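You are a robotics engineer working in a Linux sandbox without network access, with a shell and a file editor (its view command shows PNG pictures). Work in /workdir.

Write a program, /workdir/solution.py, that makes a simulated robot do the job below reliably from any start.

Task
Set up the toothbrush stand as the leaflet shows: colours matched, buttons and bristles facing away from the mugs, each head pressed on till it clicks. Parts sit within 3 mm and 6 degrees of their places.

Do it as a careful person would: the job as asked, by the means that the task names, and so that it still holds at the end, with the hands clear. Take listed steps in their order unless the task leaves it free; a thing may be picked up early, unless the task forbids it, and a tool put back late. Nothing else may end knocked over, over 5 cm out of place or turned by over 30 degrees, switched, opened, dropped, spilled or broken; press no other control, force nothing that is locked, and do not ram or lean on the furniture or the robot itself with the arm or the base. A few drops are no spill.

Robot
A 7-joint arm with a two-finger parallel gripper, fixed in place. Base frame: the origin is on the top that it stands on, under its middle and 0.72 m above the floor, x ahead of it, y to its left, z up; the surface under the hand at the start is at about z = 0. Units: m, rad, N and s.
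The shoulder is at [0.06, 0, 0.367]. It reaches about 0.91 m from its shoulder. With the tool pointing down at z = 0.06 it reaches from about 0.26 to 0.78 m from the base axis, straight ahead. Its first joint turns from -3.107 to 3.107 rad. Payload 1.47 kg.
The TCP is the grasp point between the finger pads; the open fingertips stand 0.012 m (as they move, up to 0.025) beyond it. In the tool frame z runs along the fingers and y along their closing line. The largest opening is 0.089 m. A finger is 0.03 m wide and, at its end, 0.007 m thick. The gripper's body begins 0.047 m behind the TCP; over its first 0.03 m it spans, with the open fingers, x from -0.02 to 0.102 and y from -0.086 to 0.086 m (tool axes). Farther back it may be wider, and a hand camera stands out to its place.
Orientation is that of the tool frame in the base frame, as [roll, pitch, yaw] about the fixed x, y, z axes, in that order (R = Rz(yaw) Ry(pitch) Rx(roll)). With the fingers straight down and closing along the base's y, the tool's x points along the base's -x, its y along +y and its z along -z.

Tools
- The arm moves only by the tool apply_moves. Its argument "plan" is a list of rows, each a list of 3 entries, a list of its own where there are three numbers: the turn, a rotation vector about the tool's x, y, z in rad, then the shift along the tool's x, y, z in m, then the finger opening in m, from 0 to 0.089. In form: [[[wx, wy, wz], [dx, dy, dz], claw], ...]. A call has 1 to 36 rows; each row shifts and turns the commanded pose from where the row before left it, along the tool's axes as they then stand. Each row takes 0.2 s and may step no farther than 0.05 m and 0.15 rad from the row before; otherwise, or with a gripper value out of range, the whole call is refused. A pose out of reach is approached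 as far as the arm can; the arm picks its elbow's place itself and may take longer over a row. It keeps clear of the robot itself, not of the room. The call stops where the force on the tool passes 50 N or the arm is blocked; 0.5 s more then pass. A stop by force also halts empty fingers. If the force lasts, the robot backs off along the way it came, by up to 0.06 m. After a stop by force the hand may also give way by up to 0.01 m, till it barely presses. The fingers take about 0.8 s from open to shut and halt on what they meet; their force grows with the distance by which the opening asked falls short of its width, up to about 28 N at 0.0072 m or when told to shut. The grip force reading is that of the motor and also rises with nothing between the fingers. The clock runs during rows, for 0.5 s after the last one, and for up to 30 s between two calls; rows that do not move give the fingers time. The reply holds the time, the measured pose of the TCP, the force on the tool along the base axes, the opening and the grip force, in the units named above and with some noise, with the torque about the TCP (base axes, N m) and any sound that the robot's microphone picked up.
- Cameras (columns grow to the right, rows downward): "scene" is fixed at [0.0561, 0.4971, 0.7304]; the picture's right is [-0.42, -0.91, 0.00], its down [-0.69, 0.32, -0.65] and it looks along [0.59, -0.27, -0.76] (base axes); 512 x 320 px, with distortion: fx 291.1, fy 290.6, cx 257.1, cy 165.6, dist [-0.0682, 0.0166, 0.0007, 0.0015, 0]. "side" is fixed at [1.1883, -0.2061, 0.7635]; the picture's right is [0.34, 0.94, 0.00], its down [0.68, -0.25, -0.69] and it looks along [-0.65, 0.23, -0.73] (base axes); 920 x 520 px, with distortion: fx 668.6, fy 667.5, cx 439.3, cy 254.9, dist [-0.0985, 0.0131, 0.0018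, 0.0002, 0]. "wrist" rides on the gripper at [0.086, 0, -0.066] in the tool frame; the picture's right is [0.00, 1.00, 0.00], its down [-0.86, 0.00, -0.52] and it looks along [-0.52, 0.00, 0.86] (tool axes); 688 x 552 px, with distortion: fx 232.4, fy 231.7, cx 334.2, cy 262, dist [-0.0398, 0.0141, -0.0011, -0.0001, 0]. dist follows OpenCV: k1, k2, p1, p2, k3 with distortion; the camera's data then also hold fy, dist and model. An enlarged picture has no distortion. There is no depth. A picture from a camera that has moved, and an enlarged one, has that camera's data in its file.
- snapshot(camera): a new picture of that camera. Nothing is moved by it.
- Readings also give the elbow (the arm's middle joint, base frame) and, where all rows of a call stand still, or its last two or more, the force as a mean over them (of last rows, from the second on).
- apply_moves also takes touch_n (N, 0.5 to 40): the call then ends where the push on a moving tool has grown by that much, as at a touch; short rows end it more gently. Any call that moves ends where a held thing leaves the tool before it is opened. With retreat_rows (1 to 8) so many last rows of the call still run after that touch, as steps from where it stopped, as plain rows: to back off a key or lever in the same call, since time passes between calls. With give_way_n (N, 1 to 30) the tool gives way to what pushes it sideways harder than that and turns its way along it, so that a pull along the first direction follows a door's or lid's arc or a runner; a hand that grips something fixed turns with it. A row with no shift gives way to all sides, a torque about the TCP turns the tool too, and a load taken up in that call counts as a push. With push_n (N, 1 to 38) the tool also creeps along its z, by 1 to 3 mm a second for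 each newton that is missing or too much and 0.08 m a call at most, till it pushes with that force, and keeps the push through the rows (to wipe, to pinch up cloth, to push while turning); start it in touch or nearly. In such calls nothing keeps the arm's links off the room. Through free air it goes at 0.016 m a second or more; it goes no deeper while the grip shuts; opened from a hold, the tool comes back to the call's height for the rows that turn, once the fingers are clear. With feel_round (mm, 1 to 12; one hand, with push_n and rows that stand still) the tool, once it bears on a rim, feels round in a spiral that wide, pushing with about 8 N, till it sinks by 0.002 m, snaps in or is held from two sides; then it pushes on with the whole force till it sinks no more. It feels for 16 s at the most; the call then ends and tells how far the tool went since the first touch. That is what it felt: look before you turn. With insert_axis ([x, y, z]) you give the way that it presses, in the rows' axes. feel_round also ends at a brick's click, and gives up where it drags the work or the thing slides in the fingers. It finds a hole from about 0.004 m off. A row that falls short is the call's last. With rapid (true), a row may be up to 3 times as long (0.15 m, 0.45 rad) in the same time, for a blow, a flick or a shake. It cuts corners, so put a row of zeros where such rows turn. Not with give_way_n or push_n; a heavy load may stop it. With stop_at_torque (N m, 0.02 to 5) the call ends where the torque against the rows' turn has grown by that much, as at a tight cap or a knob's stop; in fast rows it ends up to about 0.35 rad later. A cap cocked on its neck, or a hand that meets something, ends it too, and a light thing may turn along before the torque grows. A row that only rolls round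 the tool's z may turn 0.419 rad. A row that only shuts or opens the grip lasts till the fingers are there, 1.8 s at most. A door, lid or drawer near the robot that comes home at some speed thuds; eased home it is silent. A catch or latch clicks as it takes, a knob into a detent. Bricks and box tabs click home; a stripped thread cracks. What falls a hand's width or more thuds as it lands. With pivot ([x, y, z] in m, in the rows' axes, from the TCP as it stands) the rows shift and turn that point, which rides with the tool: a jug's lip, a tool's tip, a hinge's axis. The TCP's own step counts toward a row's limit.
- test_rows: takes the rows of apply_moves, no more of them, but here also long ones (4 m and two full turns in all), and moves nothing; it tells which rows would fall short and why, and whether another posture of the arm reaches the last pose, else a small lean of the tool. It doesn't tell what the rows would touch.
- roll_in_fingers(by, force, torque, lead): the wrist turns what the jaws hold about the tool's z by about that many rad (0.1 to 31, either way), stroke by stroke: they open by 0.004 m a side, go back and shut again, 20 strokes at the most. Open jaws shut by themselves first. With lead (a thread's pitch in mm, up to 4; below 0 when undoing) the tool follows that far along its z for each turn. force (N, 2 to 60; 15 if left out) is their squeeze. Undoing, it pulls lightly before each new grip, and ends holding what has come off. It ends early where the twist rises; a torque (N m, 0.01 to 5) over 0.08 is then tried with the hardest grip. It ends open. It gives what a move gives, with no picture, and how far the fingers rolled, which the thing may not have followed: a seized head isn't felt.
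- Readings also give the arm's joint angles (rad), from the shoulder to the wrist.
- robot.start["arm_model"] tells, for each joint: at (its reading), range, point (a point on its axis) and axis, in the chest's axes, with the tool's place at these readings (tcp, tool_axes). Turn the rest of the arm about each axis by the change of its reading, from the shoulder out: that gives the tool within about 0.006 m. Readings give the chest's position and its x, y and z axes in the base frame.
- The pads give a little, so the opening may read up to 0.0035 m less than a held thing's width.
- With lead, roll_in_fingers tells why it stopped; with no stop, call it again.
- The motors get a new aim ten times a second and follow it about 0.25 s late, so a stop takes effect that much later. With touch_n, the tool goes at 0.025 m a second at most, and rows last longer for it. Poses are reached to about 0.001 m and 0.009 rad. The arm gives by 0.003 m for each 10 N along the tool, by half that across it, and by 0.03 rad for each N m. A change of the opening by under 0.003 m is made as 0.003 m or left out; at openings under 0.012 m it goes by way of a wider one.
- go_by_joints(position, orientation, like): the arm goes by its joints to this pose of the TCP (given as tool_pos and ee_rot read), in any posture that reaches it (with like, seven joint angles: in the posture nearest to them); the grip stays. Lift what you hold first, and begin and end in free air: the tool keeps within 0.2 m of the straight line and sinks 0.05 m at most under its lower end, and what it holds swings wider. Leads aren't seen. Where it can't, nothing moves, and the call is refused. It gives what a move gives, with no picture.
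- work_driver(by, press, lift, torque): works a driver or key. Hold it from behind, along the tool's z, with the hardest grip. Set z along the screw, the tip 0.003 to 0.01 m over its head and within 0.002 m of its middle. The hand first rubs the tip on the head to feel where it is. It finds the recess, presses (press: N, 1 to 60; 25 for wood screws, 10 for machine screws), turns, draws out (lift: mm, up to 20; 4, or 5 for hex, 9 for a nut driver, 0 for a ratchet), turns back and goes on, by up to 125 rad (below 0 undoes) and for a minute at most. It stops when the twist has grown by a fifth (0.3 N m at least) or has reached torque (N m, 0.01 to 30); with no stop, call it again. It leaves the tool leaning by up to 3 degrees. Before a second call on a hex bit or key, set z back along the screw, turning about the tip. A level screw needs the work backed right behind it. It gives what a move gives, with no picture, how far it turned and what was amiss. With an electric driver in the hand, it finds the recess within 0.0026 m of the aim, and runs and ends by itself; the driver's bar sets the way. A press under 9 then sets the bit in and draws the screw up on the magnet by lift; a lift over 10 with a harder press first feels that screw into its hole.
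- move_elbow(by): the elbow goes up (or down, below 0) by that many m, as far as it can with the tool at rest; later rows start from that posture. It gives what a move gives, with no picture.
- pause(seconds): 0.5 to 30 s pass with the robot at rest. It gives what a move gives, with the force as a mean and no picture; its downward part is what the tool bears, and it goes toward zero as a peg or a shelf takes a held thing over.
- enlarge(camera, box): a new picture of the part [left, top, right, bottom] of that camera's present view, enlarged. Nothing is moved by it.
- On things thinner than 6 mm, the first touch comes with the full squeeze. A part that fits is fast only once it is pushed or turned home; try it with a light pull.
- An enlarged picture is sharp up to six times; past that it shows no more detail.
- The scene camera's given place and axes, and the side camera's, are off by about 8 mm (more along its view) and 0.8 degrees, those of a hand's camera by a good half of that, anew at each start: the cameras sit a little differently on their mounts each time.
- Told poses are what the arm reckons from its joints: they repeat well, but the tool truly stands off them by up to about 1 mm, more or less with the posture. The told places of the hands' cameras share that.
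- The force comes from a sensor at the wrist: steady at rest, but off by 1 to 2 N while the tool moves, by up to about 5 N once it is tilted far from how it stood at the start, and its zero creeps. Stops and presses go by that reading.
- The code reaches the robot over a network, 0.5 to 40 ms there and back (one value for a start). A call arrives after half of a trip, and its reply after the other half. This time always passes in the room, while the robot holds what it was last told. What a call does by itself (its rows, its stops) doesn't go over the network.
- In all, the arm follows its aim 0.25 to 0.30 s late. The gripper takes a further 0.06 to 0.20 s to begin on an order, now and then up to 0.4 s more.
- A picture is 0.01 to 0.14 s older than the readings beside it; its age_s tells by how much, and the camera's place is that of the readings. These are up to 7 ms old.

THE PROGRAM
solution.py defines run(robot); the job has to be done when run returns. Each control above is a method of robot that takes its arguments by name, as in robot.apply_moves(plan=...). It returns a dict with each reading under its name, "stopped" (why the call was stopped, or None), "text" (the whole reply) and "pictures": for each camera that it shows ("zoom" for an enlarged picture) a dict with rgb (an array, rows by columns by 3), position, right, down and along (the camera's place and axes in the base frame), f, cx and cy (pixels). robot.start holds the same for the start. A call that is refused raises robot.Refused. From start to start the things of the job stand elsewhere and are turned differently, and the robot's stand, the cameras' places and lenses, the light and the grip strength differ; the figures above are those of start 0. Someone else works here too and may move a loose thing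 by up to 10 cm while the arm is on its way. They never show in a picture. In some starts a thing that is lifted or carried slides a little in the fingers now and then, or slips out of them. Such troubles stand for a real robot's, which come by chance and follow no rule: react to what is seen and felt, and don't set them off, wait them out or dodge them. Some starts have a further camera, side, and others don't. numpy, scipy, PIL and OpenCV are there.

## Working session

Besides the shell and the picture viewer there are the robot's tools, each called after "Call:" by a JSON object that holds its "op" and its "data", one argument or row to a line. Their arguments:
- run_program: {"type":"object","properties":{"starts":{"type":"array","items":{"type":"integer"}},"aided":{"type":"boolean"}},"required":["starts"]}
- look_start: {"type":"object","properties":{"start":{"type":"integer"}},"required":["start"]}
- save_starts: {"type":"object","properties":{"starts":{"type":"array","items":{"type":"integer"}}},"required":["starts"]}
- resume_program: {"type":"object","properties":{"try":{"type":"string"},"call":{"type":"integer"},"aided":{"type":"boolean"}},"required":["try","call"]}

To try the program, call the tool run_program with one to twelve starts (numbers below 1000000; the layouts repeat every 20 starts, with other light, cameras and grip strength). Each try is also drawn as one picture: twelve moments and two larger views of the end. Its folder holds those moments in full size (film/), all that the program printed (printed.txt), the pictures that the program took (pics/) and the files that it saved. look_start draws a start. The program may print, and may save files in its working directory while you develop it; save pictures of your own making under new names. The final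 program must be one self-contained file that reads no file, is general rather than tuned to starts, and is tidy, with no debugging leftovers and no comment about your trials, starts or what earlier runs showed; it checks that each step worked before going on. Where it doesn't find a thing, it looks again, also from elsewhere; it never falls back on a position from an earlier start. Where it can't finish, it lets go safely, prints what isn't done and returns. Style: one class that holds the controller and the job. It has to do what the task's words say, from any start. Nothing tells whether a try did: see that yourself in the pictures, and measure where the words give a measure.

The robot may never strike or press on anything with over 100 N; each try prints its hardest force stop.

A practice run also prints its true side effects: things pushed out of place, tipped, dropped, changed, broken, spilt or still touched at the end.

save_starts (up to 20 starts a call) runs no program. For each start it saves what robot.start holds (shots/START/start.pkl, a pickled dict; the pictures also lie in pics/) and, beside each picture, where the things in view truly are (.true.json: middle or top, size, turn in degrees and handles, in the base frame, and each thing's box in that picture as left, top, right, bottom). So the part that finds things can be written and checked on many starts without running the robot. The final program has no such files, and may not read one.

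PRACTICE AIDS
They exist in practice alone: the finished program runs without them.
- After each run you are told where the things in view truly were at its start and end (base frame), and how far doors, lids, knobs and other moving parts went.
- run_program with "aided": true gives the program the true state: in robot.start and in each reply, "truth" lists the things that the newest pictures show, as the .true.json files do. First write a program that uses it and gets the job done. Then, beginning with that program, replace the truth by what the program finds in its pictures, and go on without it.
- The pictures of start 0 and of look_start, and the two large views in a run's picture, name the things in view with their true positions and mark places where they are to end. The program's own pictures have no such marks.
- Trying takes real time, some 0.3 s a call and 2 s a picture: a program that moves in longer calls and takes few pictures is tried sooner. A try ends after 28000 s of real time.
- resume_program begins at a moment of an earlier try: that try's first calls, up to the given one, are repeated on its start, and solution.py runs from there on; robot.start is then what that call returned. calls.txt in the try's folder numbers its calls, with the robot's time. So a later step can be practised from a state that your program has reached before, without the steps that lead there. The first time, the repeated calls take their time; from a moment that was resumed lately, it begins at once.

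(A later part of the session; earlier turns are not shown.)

```bash
cd /workdir && grep -v "  \. \|  > " runs/010_start0/log.txt | cut -c1-190 | sed -n 1,150p
```

```text
[28|c19] cal [-1.17  0.27  1.81] [ 0.71 -0.01 -0.41] (520.8,-58.2,26.0) yaw 135.3 tilt 0.0 0.9203125000000001
[28|c19] search blue mug 1.67 (651.0,-331.3,8.0) yaw -1.7 tilt 0.0
[28|c19] search pink mug 1.54 (587.3,-268.4,8.0) yaw -1.1 tilt 0.0
[28|c19] search green mug 1.65 (717.8,-282.3,8.0) yaw -5.4 tilt 0.0
[28|c19] search yellow mug 1.63 (654.1,-200.8,8.0) yaw 0.4 tilt 0.0
[28|c19] search blue handle 1.57 (277.8,37.8,8.0) yaw 141.1 tilt 0.0
[28|c19] search pink handle 1.38 (220.7,94.3,8.0) yaw 151.7 tilt 0.0
[28|c19] search green handle 1.61 (337.7,98.2,8.0) yaw 149.2 tilt 0.0
[28|c19] search yellow handle 1.5 (280.3,154.6,8.0) yaw 118.5 tilt 0.0
[28|c19] search blue ring 1.82 (604.4,-24.9,8.0) yaw 2.1 tilt 0.0
[28|c19] search pink ring 1.69 (750.7,-203.7,8.0) yaw -0.9 tilt 0.0
[28|c19] search green ring 1.74 (568.8,13.1,8.0) yaw 2.3 tilt 0.0
[28|c19] search yellow ring 1.68 (593.8,113.7,8.0) yaw -0.5 tilt 0.0
[28|c19] search tube 1.36 (561.5,170.5,8.0) yaw 161.5 tilt 0.0
[28|c19] search head 1.39 (671.1,-48.4,8.0) yaw 119.2 tilt 0.0
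[28|c19] search head 1.31 (713.8,-90.6,8.0) yaw 150.7 tilt 0.0
[28|c19] search head 1.3 (756.3,-132.8,8.0) yaw 122.2 tilt 0.0
[28|c19] search head 1.04 (798.8,-175.4,8.0) yaw 156.4 tilt 0.0
[28|c19] PLAN blue mug blue 0.0 lean -0.0 heading 180
[58|c22] sight blue mug 1.0 0.71 (650.1,-332.5,8.0) yaw -1.7 tilt 0.0 d[-1.0, -1.1, -0.0] r[0.0, 0.0, -0.0]
[62|c24] sight blue mug 0.97 0.49 (649.9,-332.3,8.0) yaw -1.7 tilt 0.0 d[-0.2, 0.2, -0.0] r[-0.0, -0.0, -0.0]
[66|c28] load blue mug 1.74 (649.9,-331.8,29.1) yaw -1.7 tilt 0.3 change d[-0.2, -0.6, 0.5] r[0.1, -0.3, 0.0]
[71|c30] load blue mug 1.62 (550.0,-178.5,55.3) yaw 0.2 tilt 0.3 change d[0.1, -0.0, -0.4] r[0.0, 0.0, 0.0]
[72|c32] seat stand 0.92 0.83 (520.5,-58.2,26.0) yaw 135.3 tilt 0.0 change d[-0.2, -0.0, 0.0] r[0.0, 0.0, -0.0]
[72|c33] load blue mug 1.62 (550.4,-178.3,40.8) yaw 0.2 tilt 0.7 change d[0.3, 0.1, 0.1] r[-0.1, 0.3, -0.0]
[76|c35] entry d[-0.3, -0.5, -1.4] r[-0.1, 0.1, -0.1]
[78|c36] down d[0.4, 0.4, -0.1] r[-0.1, -0.0, -0.1]
[81|c39] placed blue mug 0.8 0.56 (549.2,-178.0,25.9) yaw -0.1 tilt 0.0 d[-0.2, 0.3, -0.1] r[0.0, -0.0, -0.4]
[81|c39] PLAN pink mug pink 0.0 lean -0.0 heading 60
[89|c42] sight pink mug 1.0 0.82 (585.8,-268.9,8.0) yaw -1.1 tilt 0.0 d[-1.5, -0.5, -0.0] r[-0.0, -0.0, -0.0]
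[93|c44] sight pink mug 1.0 0.48 (585.6,-268.9,8.0) yaw -1.1 tilt 0.0 d[-0.2, -0.0, -0.0] r[-0.0, -0.0, 0.0]
[96|c47] load pink mug 1.75 (585.6,-268.8,29.4) yaw -1.1 tilt 0.2 change d[-0.1, 0.1, 0.3] r[0.1, -0.2, 0.0]
[100|c49] load pink mug 1.56 (498.7,-128.3,56.4) yaw 45.3 tilt 0.7 change d[-0.9, -0.1, -0.0] r[0.1, -0.4, -0.0]
[102|c51] seat stand 0.94 0.79 (520.3,-57.6,25.9) yaw 135.4 tilt 0.0 change d[-0.2, 0.5, -0.1] r[-0.0, -0.0, 0.1]
[102|c52] load pink mug 1.36 (499.5,-129.2,40.0) yaw 45.3 tilt 0.1 change d[-0.2, 0.1, 0.0] r[-0.1, 0.1, -0.0]
[105|c54] entry d[0.6, 0.3, -1.1] r[0.0, -0.3, 0.0]
[108|c55] down d[-0.6, -0.5, 0.1] r[-0.0, -0.2, 0.0]
[111|c58] placed pink mug 0.8 0.59 (499.0,-129.1,25.6) yaw 47.6 tilt 0.2 d[-0.6, -0.6, -0.3] r[-0.1, -0.1, 2.3]
[111|c58] PLAN yellow mug yellow 0.0 lean 0.1 heading 120
[116|c61] sight yellow mug 0.88 0.64 (653.3,-201.7,8.0) yaw 0.4 tilt 0.0 d[-0.8, -0.9, -0.0] r[0.0, -0.0, -0.0]
[120|c63] sight yellow mug 0.75 0.51 (653.4,-201.8,8.0) yaw 0.4 tilt 0.0 d[0.1, -0.1, -0.0] r[-0.0, -0.0, -0.0]
[123|c66] load yellow mug 1.12 (652.7,-202.6,30.2) yaw 0.4 tilt 0.6 change d[0.3, 0.8, 0.2] r[-0.3, 0.5, -0.0]
[129|c68] load yellow mug 1.2 (398.8,-30.5,55.9) yaw 15.4 tilt 0.4 change d[-0.4, -0.3, 0.5] r[0.2, -0.2, 0.0]
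[131|c70] seat stand 0.85 0.63 (521.3,-57.2,25.8) yaw 135.3 tilt 0.0 change d[1.0, 0.4, -0.1] r[-0.0, -0.0, -0.0]
[131|c71] load yellow mug 1.3 (400.7,-30.3,39.8) yaw 15.4 tilt 0.3 change d[-0.5, 0.5, -0.2] r[-0.1, -0.1, -0.0]
[134|c73] entry d[-0.4, 0.5, -1.6] r[0.2, -0.0, 0.0]
[137|c74] down d[0.6, 0.0, -0.1] r[0.2, 0.1, -0.1]
[140|c77] placed yellow mug 0.8 0.62 (401.7,-29.5,25.7) yaw 12.8 tilt 0.3 d[0.8, 0.1, -0.1] r[-0.2, -0.3, -2.5]
[140|c77] PLAN green mug green 0.2 lean -0.1 heading 180
[146|c80] sight green mug 1.0 0.75 (717.1,-283.8,8.0) yaw -5.4 tilt 0.0 d[-0.7, -1.5, -0.0] r[0.0, 0.0, 0.0]
[150|c82] sight green mug 1.0 0.53 (717.2,-283.6,8.0) yaw -5.4 tilt 0.0 d[0.1, 0.2, -0.0] r[0.0, 0.0, 0.0]
[154|c85] load green mug 1.65 (716.7,-284.1,29.1) yaw -5.4 tilt 0.3 change d[-0.4, 0.7, 0.4] r[-0.0, -0.3, 0.0]
[160|c87] load green mug 1.35 (448.2,-79.1,56.3) yaw 105.4 tilt 0.9 change d[0.9, -1.1, 0.4] r[0.5, 0.7, -0.0]
[162|c89] seat stand 0.91 0.78 (520.9,-57.4,25.5) yaw 135.2 tilt 0.0 change d[-0.4, -0.2, -0.3] r[0.0, 0.0, -0.1]
[162|c90] load green mug 1.28 (450.9,-79.0,40.0) yaw 105.4 tilt 0.2 change d[-0.1, -0.3, -0.0] r[0.1, -0.2, 0.0]
[165|c92] entry d[-0.2, -0.4, -1.3] r[-0.1, 0.4, 0.1]
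[168|c93] down d[0.0, -0.4, 0.2] r[0.2, -0.1, 0.1]
[171|c96] placed green mug 0.72 0.49 (450.4,-79.0,25.8) yaw 104.2 tilt 0.3 d[0.1, -0.1, 0.3] r[0.1, 0.2, -1.1]
[171|c96] PLAN tube cup 0.1 lean -0.0 heading 0
[177|c99] sight tube 0.74 0.62 (562.5,170.4,8.0) yaw 159.9 tilt 0.0 d[1.0, -0.2, -0.0] r[-0.0, 0.0, -1.6]
[182|c101] sight tube 0.78 0.49 (562.5,170.5,8.0) yaw 162.8 tilt 0.0 d[0.0, 0.1, -0.0] r[0.0, 0.0, 2.9]
[185|c103] SETBACK the fingers did not close on the tube as they should
[202|c111] search tube 1.57 (562.8,170.3,7.6) yaw 162.1 tilt 0.0
[202|c111] PLAN tube cup 0.1 lean -0.0 heading 0
[206|c114] sight tube 0.77 0.58 (562.5,170.4,7.6) yaw 162.2 tilt 0.0 d[-0.3, 0.1, -0.0] r[0.0, 0.0, 0.1]
[211|c116] sight tube 0.78 0.49 (562.6,170.2,7.6) yaw 164.1 tilt 0.0 d[0.1, -0.2, -0.0] r[0.0, 0.0, 2.0]
[213|c117] SETBACK the fingers did not close on the tube as they should
[231|c125] search tube 1.59 (562.8,170.3,7.6) yaw 162.0 tilt 0.0
[231|c125] PLAN tube cup 0.1 lean -0.0 heading 0
[234|c128] sight tube 0.77 0.61 (562.5,170.4,7.6) yaw 159.8 tilt 0.0 d[-0.4, 0.1, 0.0] r[0.0, 0.0, -2.1]
[240|c130] sight tube 0.79 0.51 (562.6,170.5,7.6) yaw 162.3 tilt 0.0 d[0.1, 0.2, -0.0] r[0.0, 0.0, 2.4]
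[242|c132] SETBACK the fingers did not close on the tube as they should
[260|c140] search tube 1.58 (562.9,170.3,7.6) yaw 161.2 tilt 0.0
[260|c140] PLAN tube cup 0.1 lean -0.0 heading 0
[263|c143] sight tube 0.77 0.6 (562.6,170.4,7.6) yaw 161.6 tilt 0.0 d[-0.3, 0.0, 0.0] r[0.0, 0.0, 0.4]
[268|c145] sight tube 0.76 0.5 (562.7,170.5,7.6) yaw 163.3 tilt 0.0 d[0.1, 0.1, -0.0] r[0.0, 0.0, 1.6]
[270|c146] SETBACK the fingers did not close on the tube as they should
[275|c148] PLAN yellow handle yellow 0.1 lean 0.1 heading 100
[282|c151] sight yellow handle 0.93 0.82 (282.1,155.1,8.0) yaw 118.8 tilt 0.0 d[1.8, 0.5, -0.0] r[0.0, 0.0, 0.2]
[288|c153] sight yellow handle 0.86 0.79 (282.1,155.5,8.0) yaw 118.7 tilt 0.0 d[0.0, 0.5, -0.0] r[0.0, 0.0, -0.1]
[291|c156] load yellow handle 1.69 (281.4,155.2,29.5) yaw 118.4 tilt 0.1 change d[-0.2, -0.4, 0.2] r[-0.0, -0.1, 0.3]
[296|c158] load yellow handle 1.62 (447.2,17.0,71.1) yaw 135.4 tilt 0.3 change d[0.1, -0.1, 0.3] r[0.0, 0.2, 0.1]
[298|c160] seat stand 0.88 0.74 (521.3,-57.6,25.6) yaw 135.2 tilt 0.1 change d[0.3, -0.2, 0.1] r[0.0, 0.0, 0.0]
[298|c161] load yellow handle 1.66 (446.7,16.4,53.2) yaw 135.0 tilt 0.2 change d[0.2, -0.5, 0.2] r[0.1, 0.1, -0.1]
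[301|c163] entry d[-0.7, 0.7, -1.6] r[-0.1, -0.3, -0.2]
[307|c164] down d[0.3, 0.6, -0.6] r[0.1, -0.1, 0.1]
[311|c167] placed yellow handle 0.79 0.87 (447.0,16.3,25.2) yaw 135.2 tilt 0.2 d[0.3, -0.0, -0.6] r[0.2, -0.0, 0.0]
[311|c167] PLAN green handle green 0.1 lean 0.1 heading 60
[316|c170] sight green handle 0.95 0.81 (338.6,98.9,8.0) yaw 148.7 tilt 0.0 d[0.9, 0.7, -0.0] r[0.0, 0.0, -0.4]
[321|c172] sight green handle 0.84 0.75 (338.6,99.0,8.0) yaw 148.6 tilt 0.0 d[0.1, 0.1, -0.0] r[0.0, 0.0, -0.1]
[324|c175] load green handle 1.74 (339.1,99.2,29.9) yaw 149.0 tilt 0.3 change d[-0.3, -0.2, 0.1] r[-0.2, 0.0, -0.3]
[331|c177] load green handle 1.63 (495.9,-33.2,69.3) yaw 135.4 tilt 0.1 change d[-0.0, 0.0, 0.4] r[-0.1, 0.2, -0.0]
[332|c179] seat stand 0.88 0.76 (521.0,-57.7,25.7) yaw 135.3 tilt 0.1 change d[-0.3, -0.0, 0.0] r[0.0, -0.0, 0.0]
[332|c180] load green handle 1.69 (496.6,-33.5,53.2) yaw 135.4 tilt 0.1 change d[-0.1, 0.0, 0.4] r[0.0, 0.0, 0.0]
[336|c182] entry d[-0.7, 0.7, -1.5] r[-0.1, -0.2, 0.2]
[341|c183] down d[-0.1, 0.9, -0.7] r[0.0, 0.2, -0.3]
[345|c186] placed green handle 0.77 0.86 (495.7,-32.3,25.4) yaw 134.7 tilt 0.2 d[-0.4, 0.7, -0.3] r[0.1, -0.2, -0.5]
[345|c186] PLAN pink handle pink 0.4 lean 0.3 heading 70
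[350|c189] sight pink handle 0.82 0.82 (221.9,95.1,8.0) yaw 151.9 tilt 0.0 d[1.3, 0.9, 0.0] r[0.0, 0.0, 0.2]
[356|c191] sight pink handle 0.77 0.7 (222.0,95.5,8.0) yaw 152.0 tilt 0.0 d[0.1, 0.3, 0.0] r[0.0, 0.0, 0.0]
[361|c195] load pink handle 1.57 (222.2,95.1,30.4) yaw 152.4 tilt 0.4 change d[-0.2, -0.0, -0.3] r[-0.5, 0.1, -0.3]
[369|c197] load pink handle 1.62 (544.4,-83.2,68.9) yaw 135.1 tilt 0.2 change d[-0.3, 0.4, 0.6] r[-0.0, 0.1, 0.3]
[371|c199] seat stand 0.89 0.8 (520.6,-58.1,25.9) yaw 135.3 tilt 0.1 change d[-0.4, -0.4, 0.2] r[-0.0, -0.0, -0.0]
[371|c200] load pink handle 1.64 (546.9,-81.3,53.6) yaw 135.1 tilt 0.2 change d[0.1, -0.3, 0.0] r[-0.0, 0.1, 0.0]
[374|c202] entry d[0.2, -0.3, -0.9] r[0.2, -0.2, 0.2]
[380|c203] down d[-0.0, -0.7, -0.6] r[0.1, -0.1, 0.3]
[384|c206] placed pink handle 0.82 0.85 (545.8,-83.2,25.1) yaw 135.3 tilt 0.3 d[0.3, -0.5, -0.7] r[0.2, -0.2, 0.0]
[384|c206] PLAN blue handle blue 0.2 lean 0.2 heading 70
[388|c209] sight blue handle 0.82 0.8 (278.5,38.6,8.0) yaw 139.7 tilt 0.0 d[0.7, 0.7, -0.0] r[0.0, 0.0, -1.4]
[394|c211] sight blue handle 0.87 0.73 (278.5,38.6,8.0) yaw 140.2 tilt 0.0 d[0.0, 0.0, -0.0] r[0.0, 0.0, 0.4]
[397|c214] load blue handle 1.56 (278.8,39.2,29.6) yaw 140.2 tilt 0.1 change d[0.6, -0.4, 0.2] r[0.1, 0.1, -0.0]
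[406|c216] load blue handle 1.6 (594.7,-131.3,69.8) yaw 135.1 tilt 0.0 change d[-0.7, 0.1, 0.3] r[0.1, 0.1, 0.3]
[407|c218] seat stand 0.92 0.75 (520.7,-58.4,25.9) yaw 135.3 tilt 0.0 change d[0.1, -0.3, 0.0] r[-0.0, -0.0, 0.0]
[407|c219] load blue handle 1.63 (595.8,-131.7,54.1) yaw 135.1 tilt 0.1 change d[0.3, 0.1, -0.1] r[0.0, 0.0, -0.0]
[411|c221] entry d[-0.2, -0.3, -1.5] r[0.0, -0.0, -0.2]
[416|c222] down d[0.2, -0.4, -0.5] r[0.1, -0.0, 0.3]
[420|c225] placed blue handle 0.79 0.87 (595.2,-132.8,25.3) yaw 135.4 tilt 0.2 d[-0.1, -0.6, -0.6] r[0.2, -0.1, 0.2]
[420|c225] PLAN blue ring blue 0.3 lean 0.1 heading 285
[434|c228] sight blue ring 1.0 0.79 (604.3,-25.1,8.0) yaw 2.1 tilt 0.0 d[-0.1, -0.2, -0.0] r[-0.0, 0.0, -0.0]
[438|c230] sight blue ring 1.0 0.66 (604.4,-24.7,8.0) yaw 2.1 tilt 0.0 d[0.2, 0.4, -0.0] r[0.0, 0.0, -0.0]
[442|c234] load blue ring 1.46 (603.9,-24.5,29.7) yaw 2.1 tilt 0.3 change d[-0.4, -0.9, 0.2] r[0.1, -0.2, -0.0]
[447|c236] load blue ring 1.49 (594.8,-133.6,198.2) yaw -14.5 tilt 0.2 change d[-0.4, -0.0, -0.0] r[0.1, 0.3, -0.0]
[449|c238] seat blue handle 0.81 0.76 (595.6,-132.6,24.9) yaw 135.7 tilt 0.3 change d[0.3, 0.2, -0.3] r[0.0, 0.3, 0.3]
[449|c239] load blue ring 1.45 (594.9,-132.9,182.1) yaw -15.0 tilt 0.5 change d[0.1, 0.2, 0.1] r[-0.0, -0.2, -0.0]
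[452|c241] entry d[0.2, -0.4, -1.1] r[-0.0, 0.1, -0.2]
[458|c242] down d[0.5, 0.0, 0.5] r[-0.0, 0.1, -0.2]
[462|c245] placed blue ring 1.0 0.84 (596.1,-133.1,147.9) yaw -14.0 tilt 0.3 d[0.0, -0.1, 1.0] r[-0.3, 0.1, 0.7]
[462|c245] PLAN green ring green 0.3 lean -0.0 heading 255
[470|c248] sight green ring 1.0 0.85 (569.2,13.1,8.0) yaw 2.3 tilt 0.0 d[0.4, -0.0, -0.0] r[0.0, 0.0, 0.0]
[474|c250] sight green ring 1.0 0.7 (569.4,13.2,8.0) yaw 2.3 tilt 0.0 d[0.2, 0.1, -0.0] r[0.0, 0.0, -0.0]
[477|c253] load green ring 1.45 (568.7,12.9,29.0) yaw 2.3 tilt 0.5 change d[-0.5, -0.8, 0.2] r[0.5, -0.3, -0.0]
[482|c255] load green ring 1.67 (495.4,-32.0,198.8) yaw 0.2 tilt 0.4 change d[-0.3, 0.3, 0.1] r[-0.2, -0.4, 0.0]
[484|c257] seat green handle 0.83 0.75 (495.4,-32.4,24.9) yaw 135.2 tilt 0.3 change d[-0.3, -0.1, -0.5] r[0.1, 0.3, 0.5]
[484|c258] load green ring 1.69 (494.9,-32.7,181.9) yaw 0.2 tilt 0.5 change d[0.2, 0.2, -0.0] r[0.0, -0.3, 0.0]
[487|c260] entry d[-0.3, 0.2, -1.8] r[0.3, -0.3, 0.1]
[494|c261] down d[0.3, 0.3, 0.9] r[0.1, 0.3, -0.0]
[497|c264] placed green ring 0.93 0.8 (495.5,-32.4,147.6) yaw -0.3 tilt 0.5 d[-0.3, 0.5, 0.7] r[-0.4, 0.2, -0.6]
[497|c264] PLAN yellow ring yellow 0.3 lean -0.0 heading 300
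[503|c266] GONE yellow ring (593.8,113.7,8.0) yaw -0.5 tilt 0.0
[503|c266] search yellow ring 0.8 None
[518|c272] search yellow ring 1.7 (594.7,113.0,8.0) yaw 0.7 tilt 0.0
[518|c272] PLAN yellow ring yellow 0.3 lean -0.0 heading 300
[527|c274] GONE yellow ring (594.7,113.0,8.0) yaw 0.7 tilt 0.0
[527|c274] search yellow ring 0.8 None
[542|c280] search yellow ring 1.69 (594.4,113.0,8.0) yaw -1.8 tilt 0.0
[542|c280] PLAN yellow ring yellow 0.3 lean -0.0 heading 300
[551|c282] GONE yellow ring (594.4,113.0,8.0) yaw -1.8 tilt 0.0
[551|c282] search yellow ring 0.8 None
[566|c288] search yellow ring 1.72 (594.5,113.0,8.0) yaw 2.6 tilt 0.0
[566|c288] PLAN yellow ring yellow 0.3 lean -0.0 heading 285
```

View /workdir/runs/010_start0/film.png

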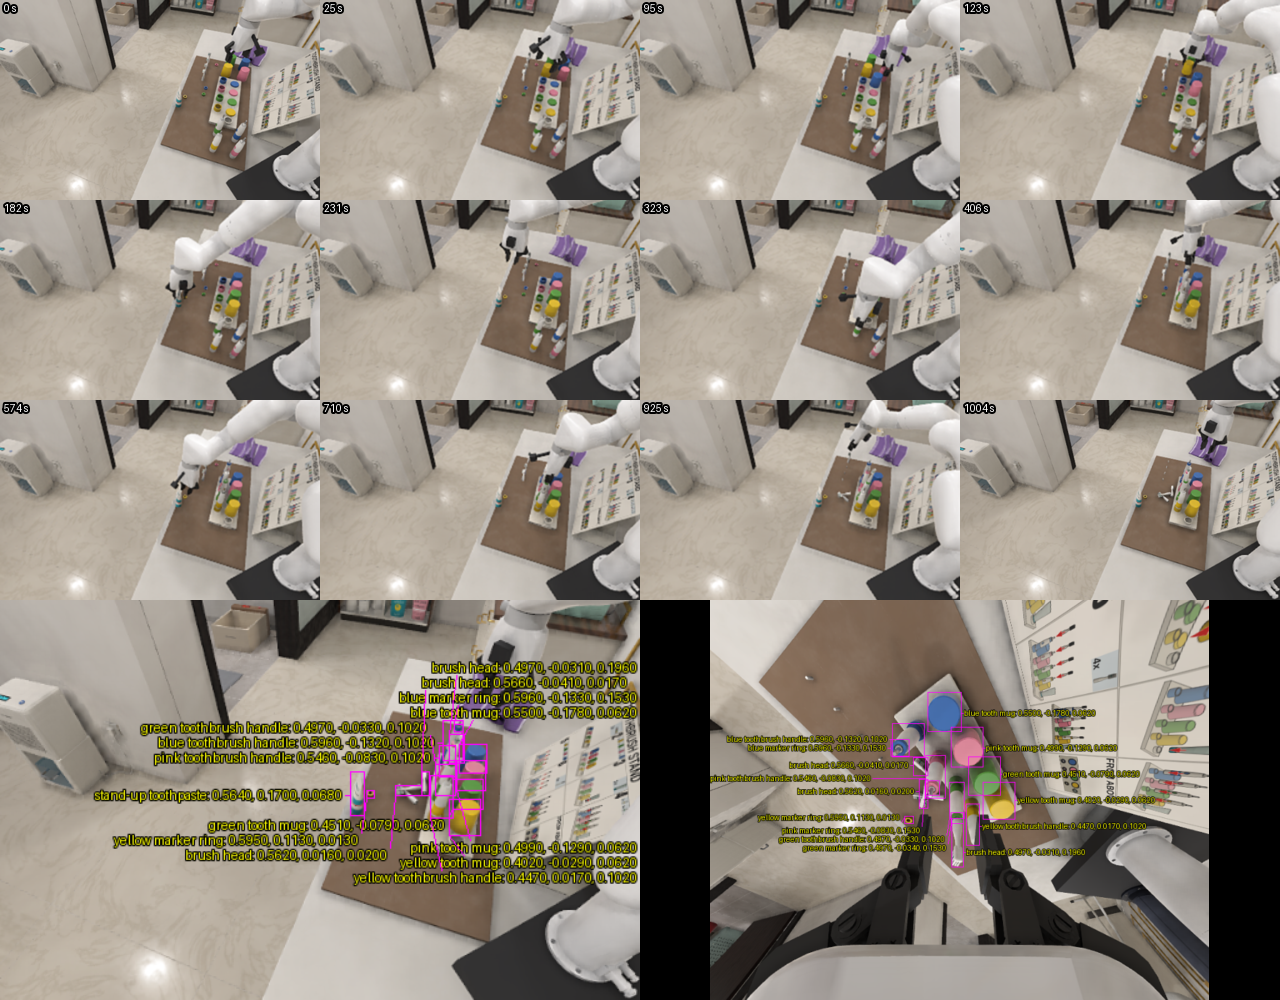

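```bash
cd /workdir && grep "c10[0-4]\]\|c11[5-8]\]" runs/010_start0/log.txt | cut -c1-200; grep -v "  \. " runs/010_start0/log.txt | awk -F'[|c\\]]' '$3>=335' | grep -v "GONE\|search" | cut -c1-210 | sed -n 1,90p
```

```text
[182|c100]   > 22 {'touch_n': 5} [0.5628, 0.1705, 0.0944] F [0.1, 0.0, 0.2] w 0.04 0.0 q [0.2, 0.6, 0.1, 2.0, -0.1, 0.6, 0.7] 
[182|c101] sight tube 0.78 0.49 (562.5,170.5,8.0) yaw 162.8 tilt 0.0 d[0.0, 0.1, -0.0] r[0.0, 0.0, 2.9]
[183|c102]   > 2  [0.5625, 0.1705, 0.0954] F [0.1, 0.1, 0.1] w 0.04 0.0 q [0.2, 0.6, 0.1, 2.0, -0.1, 0.6, 0.7] 
[185|c103]   > 3  [0.5625, 0.1706, 0.0954] F [0.2, 0.0, 0.3] w 0.0188 0.3 q [0.2, 0.6, 0.1, 2.0, -0.1, 0.6, 0.7] 
[185|c103] SETBACK the fingers did not close on the tube as they should
[186|c104]   > 3  [0.5625, 0.1706, 0.0954] F [0.2, 0.0, 0.0] w 0.032 0.1 q [0.2, 0.6, 0.1, 2.0, -0.1, 0.6, 0.7] 
[211|c115]   > 22 {'touch_n': 5} [0.563, 0.1699, 0.0938] F [0.0, 0.1, 0.0] w 0.04 0.0 q [0.2, 0.6, 0.1, 2.0, -0.1, 0.6, 0.7] 
[211|c116] sight tube 0.78 0.49 (562.6,170.2,7.6) yaw 164.1 tilt 0.0 d[0.1, -0.2, -0.0] r[0.0, 0.0, 2.0]
[213|c117]   > 3  [0.5629, 0.1699, 0.0938] F [0.4, 0.1, 0.4] w 0.0188 0.3 q [0.2, 0.6, 0.1, 2.0, -0.1, 0.6, 0.7] 
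[213|c117] SETBACK the fingers did not close on the tube as they should
[215|c118]   > 3  [0.5629, 0.1699, 0.0938] F [0.2, -0.1, 0.1] w 0.0308 0.1 q [0.2, 0.6, 0.1, 2.0, -0.1, 0.6, 0.7] 
[666|c336] sight head 0.86 0.8 (495.5,-33.3,157.1) yaw 130.4 tilt 0.3 d[-0.4, -0.3, -0.4] r[0.1, 0.1, -0.6]
[671|c337]   > 24 {'touch_n': 5} [0.4957, -0.033, 0.1913] F [0.0, -0.4, 0.0] w 0.0308 0.1 q [-0.0, 0.1, -0.0, 2.3, 0.0, 0.7, -0.8] 
[671|c338] sight head 0.51 0.79 (495.7,-32.9,156.8) yaw 130.5 tilt 1.3 d[0.2, 0.4, -0.2] r[0.7, -0.8, 0.1]
[673|c339]   > 3  [0.4958, -0.0331, 0.1915] F [-0.1, -0.3, 0.3] w 0.0144 27.8 q [-0.0, 0.1, -0.0, 2.3, 0.0, 0.7, -0.8] 
[675|c340]   > 7  [0.4963, -0.0336, 0.2261] F [-0.2, -0.5, -1.0] w 0.0144 27.6 q [-0.0, 0.0, -0.0, 2.3, 0.0, 0.8, -0.8] 
[675|c341] load head 1.31 (496.1,-33.5,191.7) yaw 130.6 tilt 1.4 change d[-0.2, -0.0, -0.3] r[-0.2, 0.1, -0.0]
[677|c342]   > 5  [0.4956, -0.0318, 0.2322] F [-0.4, -0.4, -1.0] w 0.0144 28.1 q [-0.0, 0.0, -0.0, 2.3, -0.0, 0.8, -0.9] 
[677|c343] load head 1.3 (494.7,-32.0,197.5) yaw 135.3 tilt 0.6 change d[0.0, 0.0, 0.3] r[0.0, 0.2, 0.1]
[678|c344]   > 5  [0.4956, -0.0317, 0.2167] F [-0.2, -0.4, -0.9] w 0.0144 28.6 q [-0.0, 0.1, -0.0, 2.3, -0.0, 0.8, -0.8] 
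[678|c345] seat green handle 0.17 0.11 (495.6,-32.6,24.8) yaw 135.4 tilt 0.7 change d[0.1, -0.1, 0.0] r[0.3, -0.4, 1.0]
[678|c346] load head 1.27 (494.7,-32.4,182.1) yaw 135.2 tilt 0.2 change d[-0.1, 0.0, -0.0] r[-0.0, -0.1, -0.0]
[680|c347]   > 3  [0.4947, -0.0332, 0.2137] F [-0.3, -0.2, -1.1] w 0.0144 28.0 q [-0.0, 0.1, -0.0, 2.3, -0.0, 0.8, -0.9] 
[682|c348]   > 6 {'touch_n': 4} [0.4957, -0.0333, 0.2132] F [-0.4, -0.1, 0.5] w 0.0144 28.0 q [-0.0, 0.1, -0.0, 2.3, -0.0, 0.8, -0.8] stopped in row 4: TOUCH
[682|c348] entry d[1.0, -0.2, 2.7] r[-0.2, -0.2, -0.1]
[682|c348] down d[1.0, -0.2, 21.7] r[-0.2, -0.2, -0.1]
[682|c349] load head 1.26 (495.4,-33.8,178.6) yaw 135.4 tilt 0.9 change d[0.1, 0.1, -0.0] r[-0.0, 0.1, -0.2]
[683|c350]   > 2  [0.4937, -0.0331, 0.2159] F [-0.2, -0.3, -1.2] w 0.0144 27.7 q [-0.0, 0.1, -0.0, 2.3, -0.0, 0.8, -0.9] 
[683|c351] seat green handle 0.18 0.09 (495.5,-32.7,24.8) yaw 132.7 tilt 1.2 change d[-0.1, -0.1, 0.0] r[-0.1, -0.5, -2.8]
[683|c352] load head 1.29 (493.2,-33.3,181.8) yaw 135.4 tilt 1.1 change d[0.0, 0.1, -0.6] r[-0.0, 0.1, 0.1]
[685|c353]   > 3  [0.4931, -0.0329, 0.2136] F [-0.1, -0.6, -0.9] w 0.0144 28.0 q [-0.0, 0.0, -0.0, 2.3, -0.0, 0.7, -0.8] 
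[686|c354]   > 7 {'touch_n': 4} [0.494, -0.0331, 0.2136] F [-0.4, -0.6, 0.3] w 0.0144 27.6 q [-0.0, 0.1, -0.0, 2.3, -0.0, 0.7, -0.8] stopped in row 4: TOUCH
[686|c354] entry d[1.0, -0.3, 3.7] r[-0.1, -0.1, -0.0]
[686|c354] down d[1.0, -0.3, 22.7] r[-0.1, -0.1, -0.0]
[686|c355] load head 1.29 (493.9,-33.6,178.8) yaw 135.3 tilt 1.2 change d[0.1, -0.2, 0.7] r[-0.1, -0.2, 0.0]
[688|c356]   > 2  [0.4923, -0.0326, 0.2166] F [-0.5, -0.5, -1.1] w 0.0144 28.4 q [-0.0, 0.0, -0.0, 2.3, -0.0, 0.8, -0.8] 
[688|c357] seat green handle 0.19 0.11 (495.6,-32.9,24.8) yaw 131.4 tilt 2.2 change d[0.1, -0.2, 0.0] r[-0.2, -1.0, -1.3]
[688|c358] load head 1.26 (491.9,-33.0,181.9) yaw 135.4 tilt 1.1 change d[-0.2, 0.0, -0.0] r[0.0, 0.1, -0.0]
[690|c359]   > 3  [0.4911, -0.0321, 0.2139] F [0.0, -0.4, -0.3] w 0.0144 28.4 q [-0.0, 0.0, -0.0, 2.4, -0.0, 0.7, -0.8] 
[691|c360]   > 6 {'touch_n': 4} [0.4915, -0.0319, 0.2137] F [-0.2, -0.6, 0.4] w 0.0144 27.9 q [-0.0, 0.0, -0.0, 2.4, -0.0, 0.7, -0.8] stopped in row 4: TOUCH
[691|c360] entry d[1.2, 0.5, 3.2] r[0.2, -0.1, -0.0]
[691|c360] down d[1.2, 0.5, 22.2] r[0.2, -0.1, -0.0]
[691|c361] load head 1.27 (491.9,-32.3,178.9) yaw 135.4 tilt 2.3 change d[0.1, -0.1, 0.1] r[0.0, 0.0, -0.1]
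[692|c362]   > 2  [0.4891, -0.0323, 0.2166] F [-0.3, -0.5, -1.0] w 0.0144 28.0 q [-0.0, 0.0, -0.0, 2.4, -0.0, 0.7, -0.8] 
[692|c363] seat green handle 0.16 0.11 (495.7,-33.3,24.8) yaw 127.3 tilt 3.2 change d[0.1, -0.4, 0.0] r[0.7, -1.0, -4.1]
[692|c364] load head 1.25 (489.6,-32.9,181.8) yaw 135.3 tilt 2.1 change d[0.1, 0.1, -0.0] r[0.1, -0.0, 0.2]
[694|c365]   > 4  [0.4873, -0.0352, 0.2138] F [-0.4, -0.5, 0.3] w 0.0144 28.2 q [-0.1, 0.0, -0.0, 2.4, -0.0, 0.7, -0.9] 
[696|c366]   > 6 {'touch_n': 4} [0.4878, -0.0354, 0.2137] F [-0.2, -0.4, 0.8] w 0.0144 28.0 q [-0.1, 0.0, -0.0, 2.4, 0.0, 0.7, -0.9] stopped in row 4: TOUCH
[696|c366] entry d[0.5, -0.9, 3.2] r[0.4, 0.0, -0.0]
[696|c366] down d[0.5, -0.9, 22.2] r[0.4, 0.0, -0.0]
[696|c367] load head 1.28 (488.5,-35.4,179.2) yaw 135.2 tilt 3.1 change d[-0.4, -0.2, -0.3] r[0.0, -0.2, 0.1]
[697|c368]   > 2  [0.4869, -0.0343, 0.2156] F [-0.4, -0.4, -1.0] w 0.0144 27.9 q [-0.1, 0.0, -0.0, 2.4, -0.0, 0.7, -0.9] 
[697|c369] seat green handle 0.22 0.1 (495.7,-33.3,24.8) yaw 126.0 tilt 3.6 change d[-0.0, 0.0, 0.0] r[-0.3, -0.4, -1.2]
[697|c370] load head 1.24 (488.2,-34.6,181.4) yaw 135.3 tilt 3.4 change d[0.2, 0.4, -0.2] r[0.0, 0.1, -0.1]
[699|c371]   > 3  [0.4865, -0.0339, 0.214] F [-0.2, -0.5, 0.8] w 0.0144 27.9 q [-0.0, 0.0, -0.0, 2.4, -0.0, 0.7, -0.9] 
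[700|c372]   > 7 {'touch_n': 4} [0.4868, -0.0341, 0.2139] F [-0.6, -0.2, 0.9] w 0.0144 28.3 q [-0.0, 0.0, -0.0, 2.4, -0.0, 0.7, -0.8] stopped in row 5: TOUCH
[700|c372] entry d[0.8, -0.9, 4.1] r[-0.3, -0.1, -0.0]
[700|c372] down d[0.8, -0.9, 23.1] r[-0.3, -0.1, -0.0]
[700|c373] load head 1.25 (488.4,-34.4,178.9) yaw 135.4 tilt 3.7 change d[0.3, -0.3, 0.8] r[0.0, 0.1, -0.1]
[702|c374]   > 2  [0.4854, -0.0334, 0.2158] F [0.1, -0.2, -1.0] w 0.0144 28.3 q [-0.0, -0.0, -0.0, 2.4, -0.0, 0.7, -0.9] 
[702|c375] seat green handle 0.27 0.16 (496.1,-33.9,25.0) yaw 97.2 tilt 4.6 change d[0.4, -0.7, 0.1] r[1.5, -1.0, -28.8]
[702|c376] load head 1.27 (486.6,-33.9,181.5) yaw 135.4 tilt 3.1 change d[-0.3, 0.2, -0.7] r[0.1, -0.4, 0.1]
[704|c377]   > 4  [0.4831, -0.0317, 0.2132] F [-0.1, -0.3, -0.9] w 0.0144 28.0 q [-0.0, -0.0, -0.0, 2.4, -0.0, 0.6, -0.8] 
[706|c378]   > 6 {'touch_n': 4} [0.4827, -0.0313, 0.2082] F [-0.1, -0.3, -1.0] w 0.0144 27.9 q [-0.0, -0.0, -0.0, 2.4, -0.0, 0.6, -0.8] 
[706|c378] entry d[-0.7, 1.0, -1.6] r[-0.2, 0.0, -0.1]
[710|c379]   > 22 {'touch_n': 4} [0.4832, -0.0306, 0.1919] F [0.0, -0.2, 0.4] w 0.0144 27.7 q [-0.0, 0.0, -0.0, 2.5, -0.0, 0.6, -0.8] stopped in row 20: TOUCH
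[710|c379] down d[-0.2, 1.7, 1.1] r[-0.2, 0.0, -0.1]
[712|c380]   > 8 {'touch_n': 8} [0.4846, -0.0325, 0.192] F [-0.4, -0.1, 1.5] w 0.0144 28.4 q [-0.0, 0.0, -0.0, 2.5, -0.0, 0.6, -0.8] stopped in row 8: TOUCH
[712|c380] press 8 d[1.2, -0.2, 1.2] r[0.1, -0.2, -0.0]
[715|c381]   > 9 {'touch_n': 12} [0.4871, -0.0322, 0.1913] F [-0.6, 0.0, 11.4] w 0.0144 27.9 q [-0.0, 0.0, -0.0, 2.5, -0.0, 0.6, -0.8] 
[715|c381] press 12 d[3.7, 0.1, 0.5] r[0.0, -0.3, 0.1]
[717|c382]   > 10 {'touch_n': 16} [0.4875, -0.0327, 0.191] F [0.0, -0.1, 23.3] w 0.0144 27.9 q [-0.0, 0.0, -0.0, 2.5, -0.0, 0.6, -0.8] 
[717|c382] press 16 d[4.1, -0.4, 0.2] r[0.1, -0.8, 0.0]
[720|c383]   > 12 {'touch_n': 20} [0.4856, -0.0324, 0.1867] F [-0.7, 0.3, 32.0] w 0.0144 28.5 q [-0.0, 0.0, -0.0, 2.5, -0.0, 0.5, -0.8] 
[720|c383] press 20 d[2.2, -0.1, -4.1] r[-0.0, -0.7, 0.1]
[722|c384]   > 8 {'touch_n': 25} [0.487, -0.0321, 0.1866] F [-0.8, 0.0, 41.5] w 0.0144 28.3 q [-0.0, 0.1, -0.0, 2.5, -0.0, 0.6, -0.8] 
[722|c384] press 25 d[3.6, 0.2, -4.2] r[-0.0, -0.5, -0.1]
[725|c385]   > 11 {'touch_n': 30} [0.4875, -0.0325, 0.1869] F [-0.9, -0.1, 2.8] w 0.0144 27.7 q [-0.0, 0.1, -0.0, 2.5, -0.0, 0.6, -0.8] stopped in row 9: the force on the tool passed its limit at 51 N (the read
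[725|c385] press 30 d[4.1, -0.2, -3.9] r[0.0, -0.3, -0.0]
[728|c386]   > 13 {'touch_n': 35} [0.488, -0.0328, 0.1865] F [-0.5, 0.0, 17.0] w 0.0144 28.2 q [-0.0, 0.1, -0.0, 2.5, -0.0, 0.5, -0.8]  stops so far: 1, the hardest at 51 N
[728|c386] press 35 d[4.6, -0.5, -4.3] r[-0.2, -0.9, -0.0]
[731|c387]   > 14 {'touch_n': 40} [0.4895, -0.0335, 0.1864] F [-1.0, -0.2, 36.5] w 0.0144 28.3 q [-0.1, 0.1, -0.0, 2.5, -0.0, 0.5, -0.8]  stops so far: 1, the hardest at 51 N
[731|c387] press 40 d[6.1, -1.2, -4.4] r[0.1, -0.8, 0.1]
[734|c388]   > 3  [0.4895, -0.0334, 0.1879] F [-0.1, -0.1, 1.3] w 0.0224 0.1 q [-0.1, 0.1, -0.0, 2.4, -0.0, 0.6, -0.8]  stops so far: 1, the hardest at 51 N
[737|c389]   > 11  [0.4805, -0.0333, 0.2554] F [-0.5, -0.3, -0.3] w 0.0224 0.1 q [-0.0, -0.1, -0.0, 2.4, -0.0, 0.8, -0.8]  stops so far: 1, the hardest at 51 N
[737|c390] placed head 0.1 0.14 (485.4,-32.9,156.6) yaw 137.6 tilt 4.7 d[-0.1, 0.1, 0.0] r[0.1, -0.1, 2.3]
[737|c390] PLAN head green 0.0 lean -0.0 heading 90
[743|c391]   > 6  [0.4826, -0.0323, 0.2793] F [-0.2, -0.4, -0.4] w 0.0304 0.1 q [-0.0, -0.1, -0.0, 2.4, 0.0, 0.8, -0.9]  stops so far: 1, the hardest at 51 N
[746|c393]   > 13  [0.586, -0.0407, 0.2416] F [-0.1, -0.2, -0.4] w 0.0304 0.1 q [-0.0, 0.3, -0.0, 1.9, 0.0, 0.9, -0.0]  stops so far: 1, the hardest at 51 N
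[750|c395]   > 16  [0.5198, 0.0618, 0.2429] F [-0.3, -0.4, -0.4] w 0.0304 0.0 q [-0.0, 0.1, 0.1, 2.2, -0.0, 0.9, -1.1]  stops so far: 1, the hardest at 51 N
[756|c397]   > 28  [0.5041, -0.1316, 0.2418] F [-0.3, -0.3, -0.2] w 0.0304 0.1 q [-0.1, 0.1, -0.2, 2.2, 0.0, 0.9, 1.1]  stops so far: 1, the hardest at 51 N
[756|c398] PLAN head green 0.1 lean -0.1 heading 75
[765|c399]   > 19  [0.6694, -0.0495, 0.1318] F [-0.4, -0.4, -0.2] w 0.0304 0.1 q [-0.2, 0.7, 0.1, 1.7, -0.1, 0.7, -0.3]  stops so far: 1, the hardest at 51 N
[765|c401] sight head 0.72 0.8 (670.9,-49.3,8.0) yaw 117.5 tilt 0.0 d[-0.3, -0.9, -0.0] r[0.0, -0.0, -1.7]
[771|c402]   > 25 {'touch_n': 5} [0.6685, -0.0492, 0.0434] F [-0.4, -0.5, 0.0] w 0.0304 0.1 q [-0.2, 0.9, 0.1, 1.7, -0.1, 0.5, -0.3]  stops so far: 1, the hardest at 51 N
[771|c403] sight head 0.72 0.7 (671.2,-49.2,8.0) yaw 117.4 tilt 0.0 d[0.3, 0.1, -0.0] r[-0.0, -0.0, -0.1]
[772|c404]   > 2  [0.6693, -0.0497, 0.0433] F [-0.3, -0.3, -0.1] w 0.0304 0.0 q [-0.2, 0.9, 0.1, 1.7, -0.1, 0.5, -0.3]  stops so far: 1, the hardest at 51 N
[773|c405]   > 3  [0.6692, -0.0497, 0.0432] F [-0.3, -0.3, -0.1] w 0.014 28.2 q [-0.2, 0.9, 0.1, 1.7, -0.1, 0.5, -0.3]  stops so far: 1, the hardest at 51 N
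[775|c406]   > 7  [0.6694, -0.0502, 0.0774] F [-0.2, -0.4, -0.4] w 0.014 28.1 q [-0.2, 0.8, 0.1, 1.7, -0.1, 0.6, -0.3]  stops so far: 1, the hardest at 51 N
[775|c407] load head 1.37 (671.2,-49.9,41.7) yaw 118.1 tilt 0.5 change d[-0.3, 0.2, 0.5] r[-0.0, 0.5, -0.7]
[781|c408]   > 21  [0.4872, -0.0338, 0.238] F [11.6, -1.9, 0.7] w 0.014 27.6 q [-0.3, -0.1, 0.2, 2.5, 0.1, 0.6, -0.7]  stops so far: 1, the hardest at 51 N
```

```bash
cd /workdir && grep -v "  \. " runs/010_start0/log.txt | awk -F'[|\\]]' '{n=substr($2,2)+0} n>=308 && n<=335' | grep -v "GONE\|search" | cut -c1-210 | tail -32; cat ds.py; ls runs/010_start0 | head -20 | tr '\n' ' '
```

```text
[609|c309]   > 6  [0.5457, -0.0837, 0.2223] F [-0.4, -0.1, -0.6] w 0.028 0.0 q [-0.2, 0.1, -0.0, 2.3, 0.2, 0.5, -0.6] 
[609|c310] placed pink ring 0.93 0.75 (545.8,-83.7,147.7) yaw 2.4 tilt 0.5 d[0.6, -0.1, 0.7] r[-0.3, -0.3, 2.1]
[609|c310] PLAN head green 0.4 lean -0.1 heading 60
[619|c311]   > 16  [0.7548, -0.1332, 0.1325] F [-0.4, -0.2, -0.1] w 0.0308 0.0 q [-0.2, 1.0, -0.1, 1.1, 0.1, 0.9, -0.3] 
[619|c313] sight head 0.65 0.85 (755.8,-134.6,8.0) yaw 120.8 tilt 0.0 d[-0.5, -1.7, -0.0] r[0.0, 0.0, -1.3]
[625|c314]   > 25 {'touch_n': 5} [0.7539, -0.1346, 0.0434] F [-0.4, -0.1, 0.1] w 0.0308 0.0 q [-0.2, 1.2, -0.1, 1.1, 0.1, 0.8, -0.3] 
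[625|c315] sight head 0.82 0.66 (756.3,-134.5,8.0) yaw 119.5 tilt 0.0 d[0.5, 0.1, -0.0] r[-0.0, -0.0, -1.3]
[627|c316]   > 3  [0.7539, -0.1346, 0.0434] F [-0.4, -0.2, 0.1] w 0.014 27.8 q [-0.2, 1.2, -0.1, 1.1, 0.1, 0.8, -0.3] 
[629|c317]   > 7  [0.7536, -0.1342, 0.0782] F [-0.1, -0.4, -0.2] w 0.014 28.2 q [-0.2, 1.1, -0.1, 1.1, 0.1, 0.8, -0.3] 
[629|c318] load head 1.47 (755.7,-134.6,42.2) yaw 121.8 tilt 0.3 change d[-0.4, 0.5, 0.6] r[0.1, 0.2, -2.4]
[635|c319]   > 24  [0.4937, -0.0336, 0.2334] F [-0.2, -0.3, -0.1] w 0.014 28.1 q [-0.1, -0.0, -0.0, 2.4, 0.1, 0.7, -0.4] 
[635|c320] load head 1.33 (495.3,-32.9,197.7) yaw 135.4 tilt 0.6 change d[0.0, -0.4, -0.3] r[0.1, 0.0, -0.2]
[637|c321]   > 5  [0.4943, -0.0334, 0.2173] F [-0.2, -0.5, -0.1] w 0.014 27.6 q [-0.1, -0.0, -0.0, 2.4, 0.1, 0.6, -0.4] 
[637|c322] seat green handle 0.67 0.78 (495.5,-32.4,24.8) yaw 134.5 tilt 0.2 change d[0.1, -0.0, -0.1] r[-0.1, -0.4, -0.7]
[637|c323] load head 1.34 (495.8,-32.8,181.4) yaw 135.4 tilt 0.3 change d[-0.4, -0.1, 0.2] r[0.0, -0.0, -0.1]
[638|c324]   > 3  [0.4931, -0.0327, 0.2152] F [-0.4, -0.2, -0.3] w 0.014 27.9 q [-0.1, -0.0, -0.0, 2.4, 0.0, 0.6, -0.4] 
[640|c325]   > 7 {'touch_n': 4} [0.494, -0.0338, 0.2103] F [-0.1, -0.3, -0.3] w 0.014 27.9 q [-0.1, 0.0, -0.0, 2.4, 0.1, 0.6, -0.4] 
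[640|c325] entry d[0.5, -0.7, -1.4] r[0.2, 0.1, 0.1]
[642|c326]   > 22 {'touch_n': 4} [0.4947, -0.0334, 0.2064] F [-0.5, -0.2, 1.4] w 0.014 28.0 q [-0.1, 0.0, -0.0, 2.4, 0.1, 0.6, -0.4] stopped in row 8: TOUCH
[642|c326] down d[1.2, -0.3, 13.7] r[0.2, 0.1, 0.1]
[642|c327] load head 1.28 (496.3,-32.8,170.4) yaw 135.5 tilt 0.3 change d[0.1, 0.1, 0.1] r[0.0, -0.1, -0.1]
[647|c328]   > 20 {'touch_n': 8} [0.494, -0.0335, 0.1988] F [-0.2, 0.0, 1.5] w 0.014 28.1 q [-0.1, 0.0, -0.0, 2.4, 0.1, 0.6, -0.4] stopped in row 15: TOUCH
[647|c328] press 8 d[0.6, -0.5, 6.0] r[0.2, -0.2, 0.2]
[650|c329]   > 14 {'touch_n': 12} [0.4945, -0.0334, 0.1981] F [-0.5, -0.1, 1.1] w 0.0136 28.0 q [-0.1, 0.0, -0.0, 2.4, 0.1, 0.6, -0.4] stopped in row 12: TOUCH
[650|c329] press 12 d[1.1, -0.4, 5.3] r[-0.1, -0.1, -0.3]
[653|c330]   > 15 {'touch_n': 16} [0.4952, -0.0339, 0.1927] F [-1.2, 0.3, 13.4] w 0.0136 27.8 q [-0.1, 0.1, -0.0, 2.4, 0.1, 0.5, -0.4]  heard: snap
[653|c330] press 16 d[1.8, -0.9, -0.1] r[-0.1, -0.3, 0.4]
[655|c331]   > 3  [0.4951, -0.034, 0.1928] F [-0.2, -0.2, -0.2] w 0.0228 0.1 q [-0.1, 0.1, -0.0, 2.4, 0.1, 0.6, -0.4] 
[658|c332]   > 10  [0.4925, -0.0343, 0.2728] F [-0.4, -0.2, -0.2] w 0.0228 0.1 q [-0.1, -0.1, -0.0, 2.4, 0.0, 0.8, -0.4] 
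[658|c333] placed head 0.6 0.87 (495.8,-33.0,157.5) yaw 131.0 tilt 0.2 d[0.7, -0.4, 0.7] r[0.1, 0.0, -4.3]
[658|c333] PLAN head green 0.0 lean -0.0 heading 90
[666|c334]   > 9  [0.4953, -0.0328, 0.279] F [-0.2, -0.3, -0.3] w 0.0308 0.1 q [-0.0, -0.1, -0.0, 2.2, 0.0, 0.9, -0.8] 
import sys,cv2,numpy as np
from dev import tile
run=sys.argv[1]; ims=[cv2.imread(f'runs/{run}/d{int(n):03d}.jpg') for n in sys.argv[4:]]
tile(ims,int(sys.argv[2]),'v/o.png',int(sys.argv[3]))
calls.txt d022.jpg d024.jpg d028.jpg d030.jpg d032.jpg d033.jpg d039.jpg d042.jpg d044.jpg d047.jpg d049.jpg d051.jpg d052.jpg d058.jpg d061.jpg d063.jpg d066.jpg d068.jpg d070.jpg 
```

```bash
cd /workdir && python3 ds.py 010_start0 4 400 313 315 318 320 322 323 327 333 336 338 341 345
```

```text
(no output)
```

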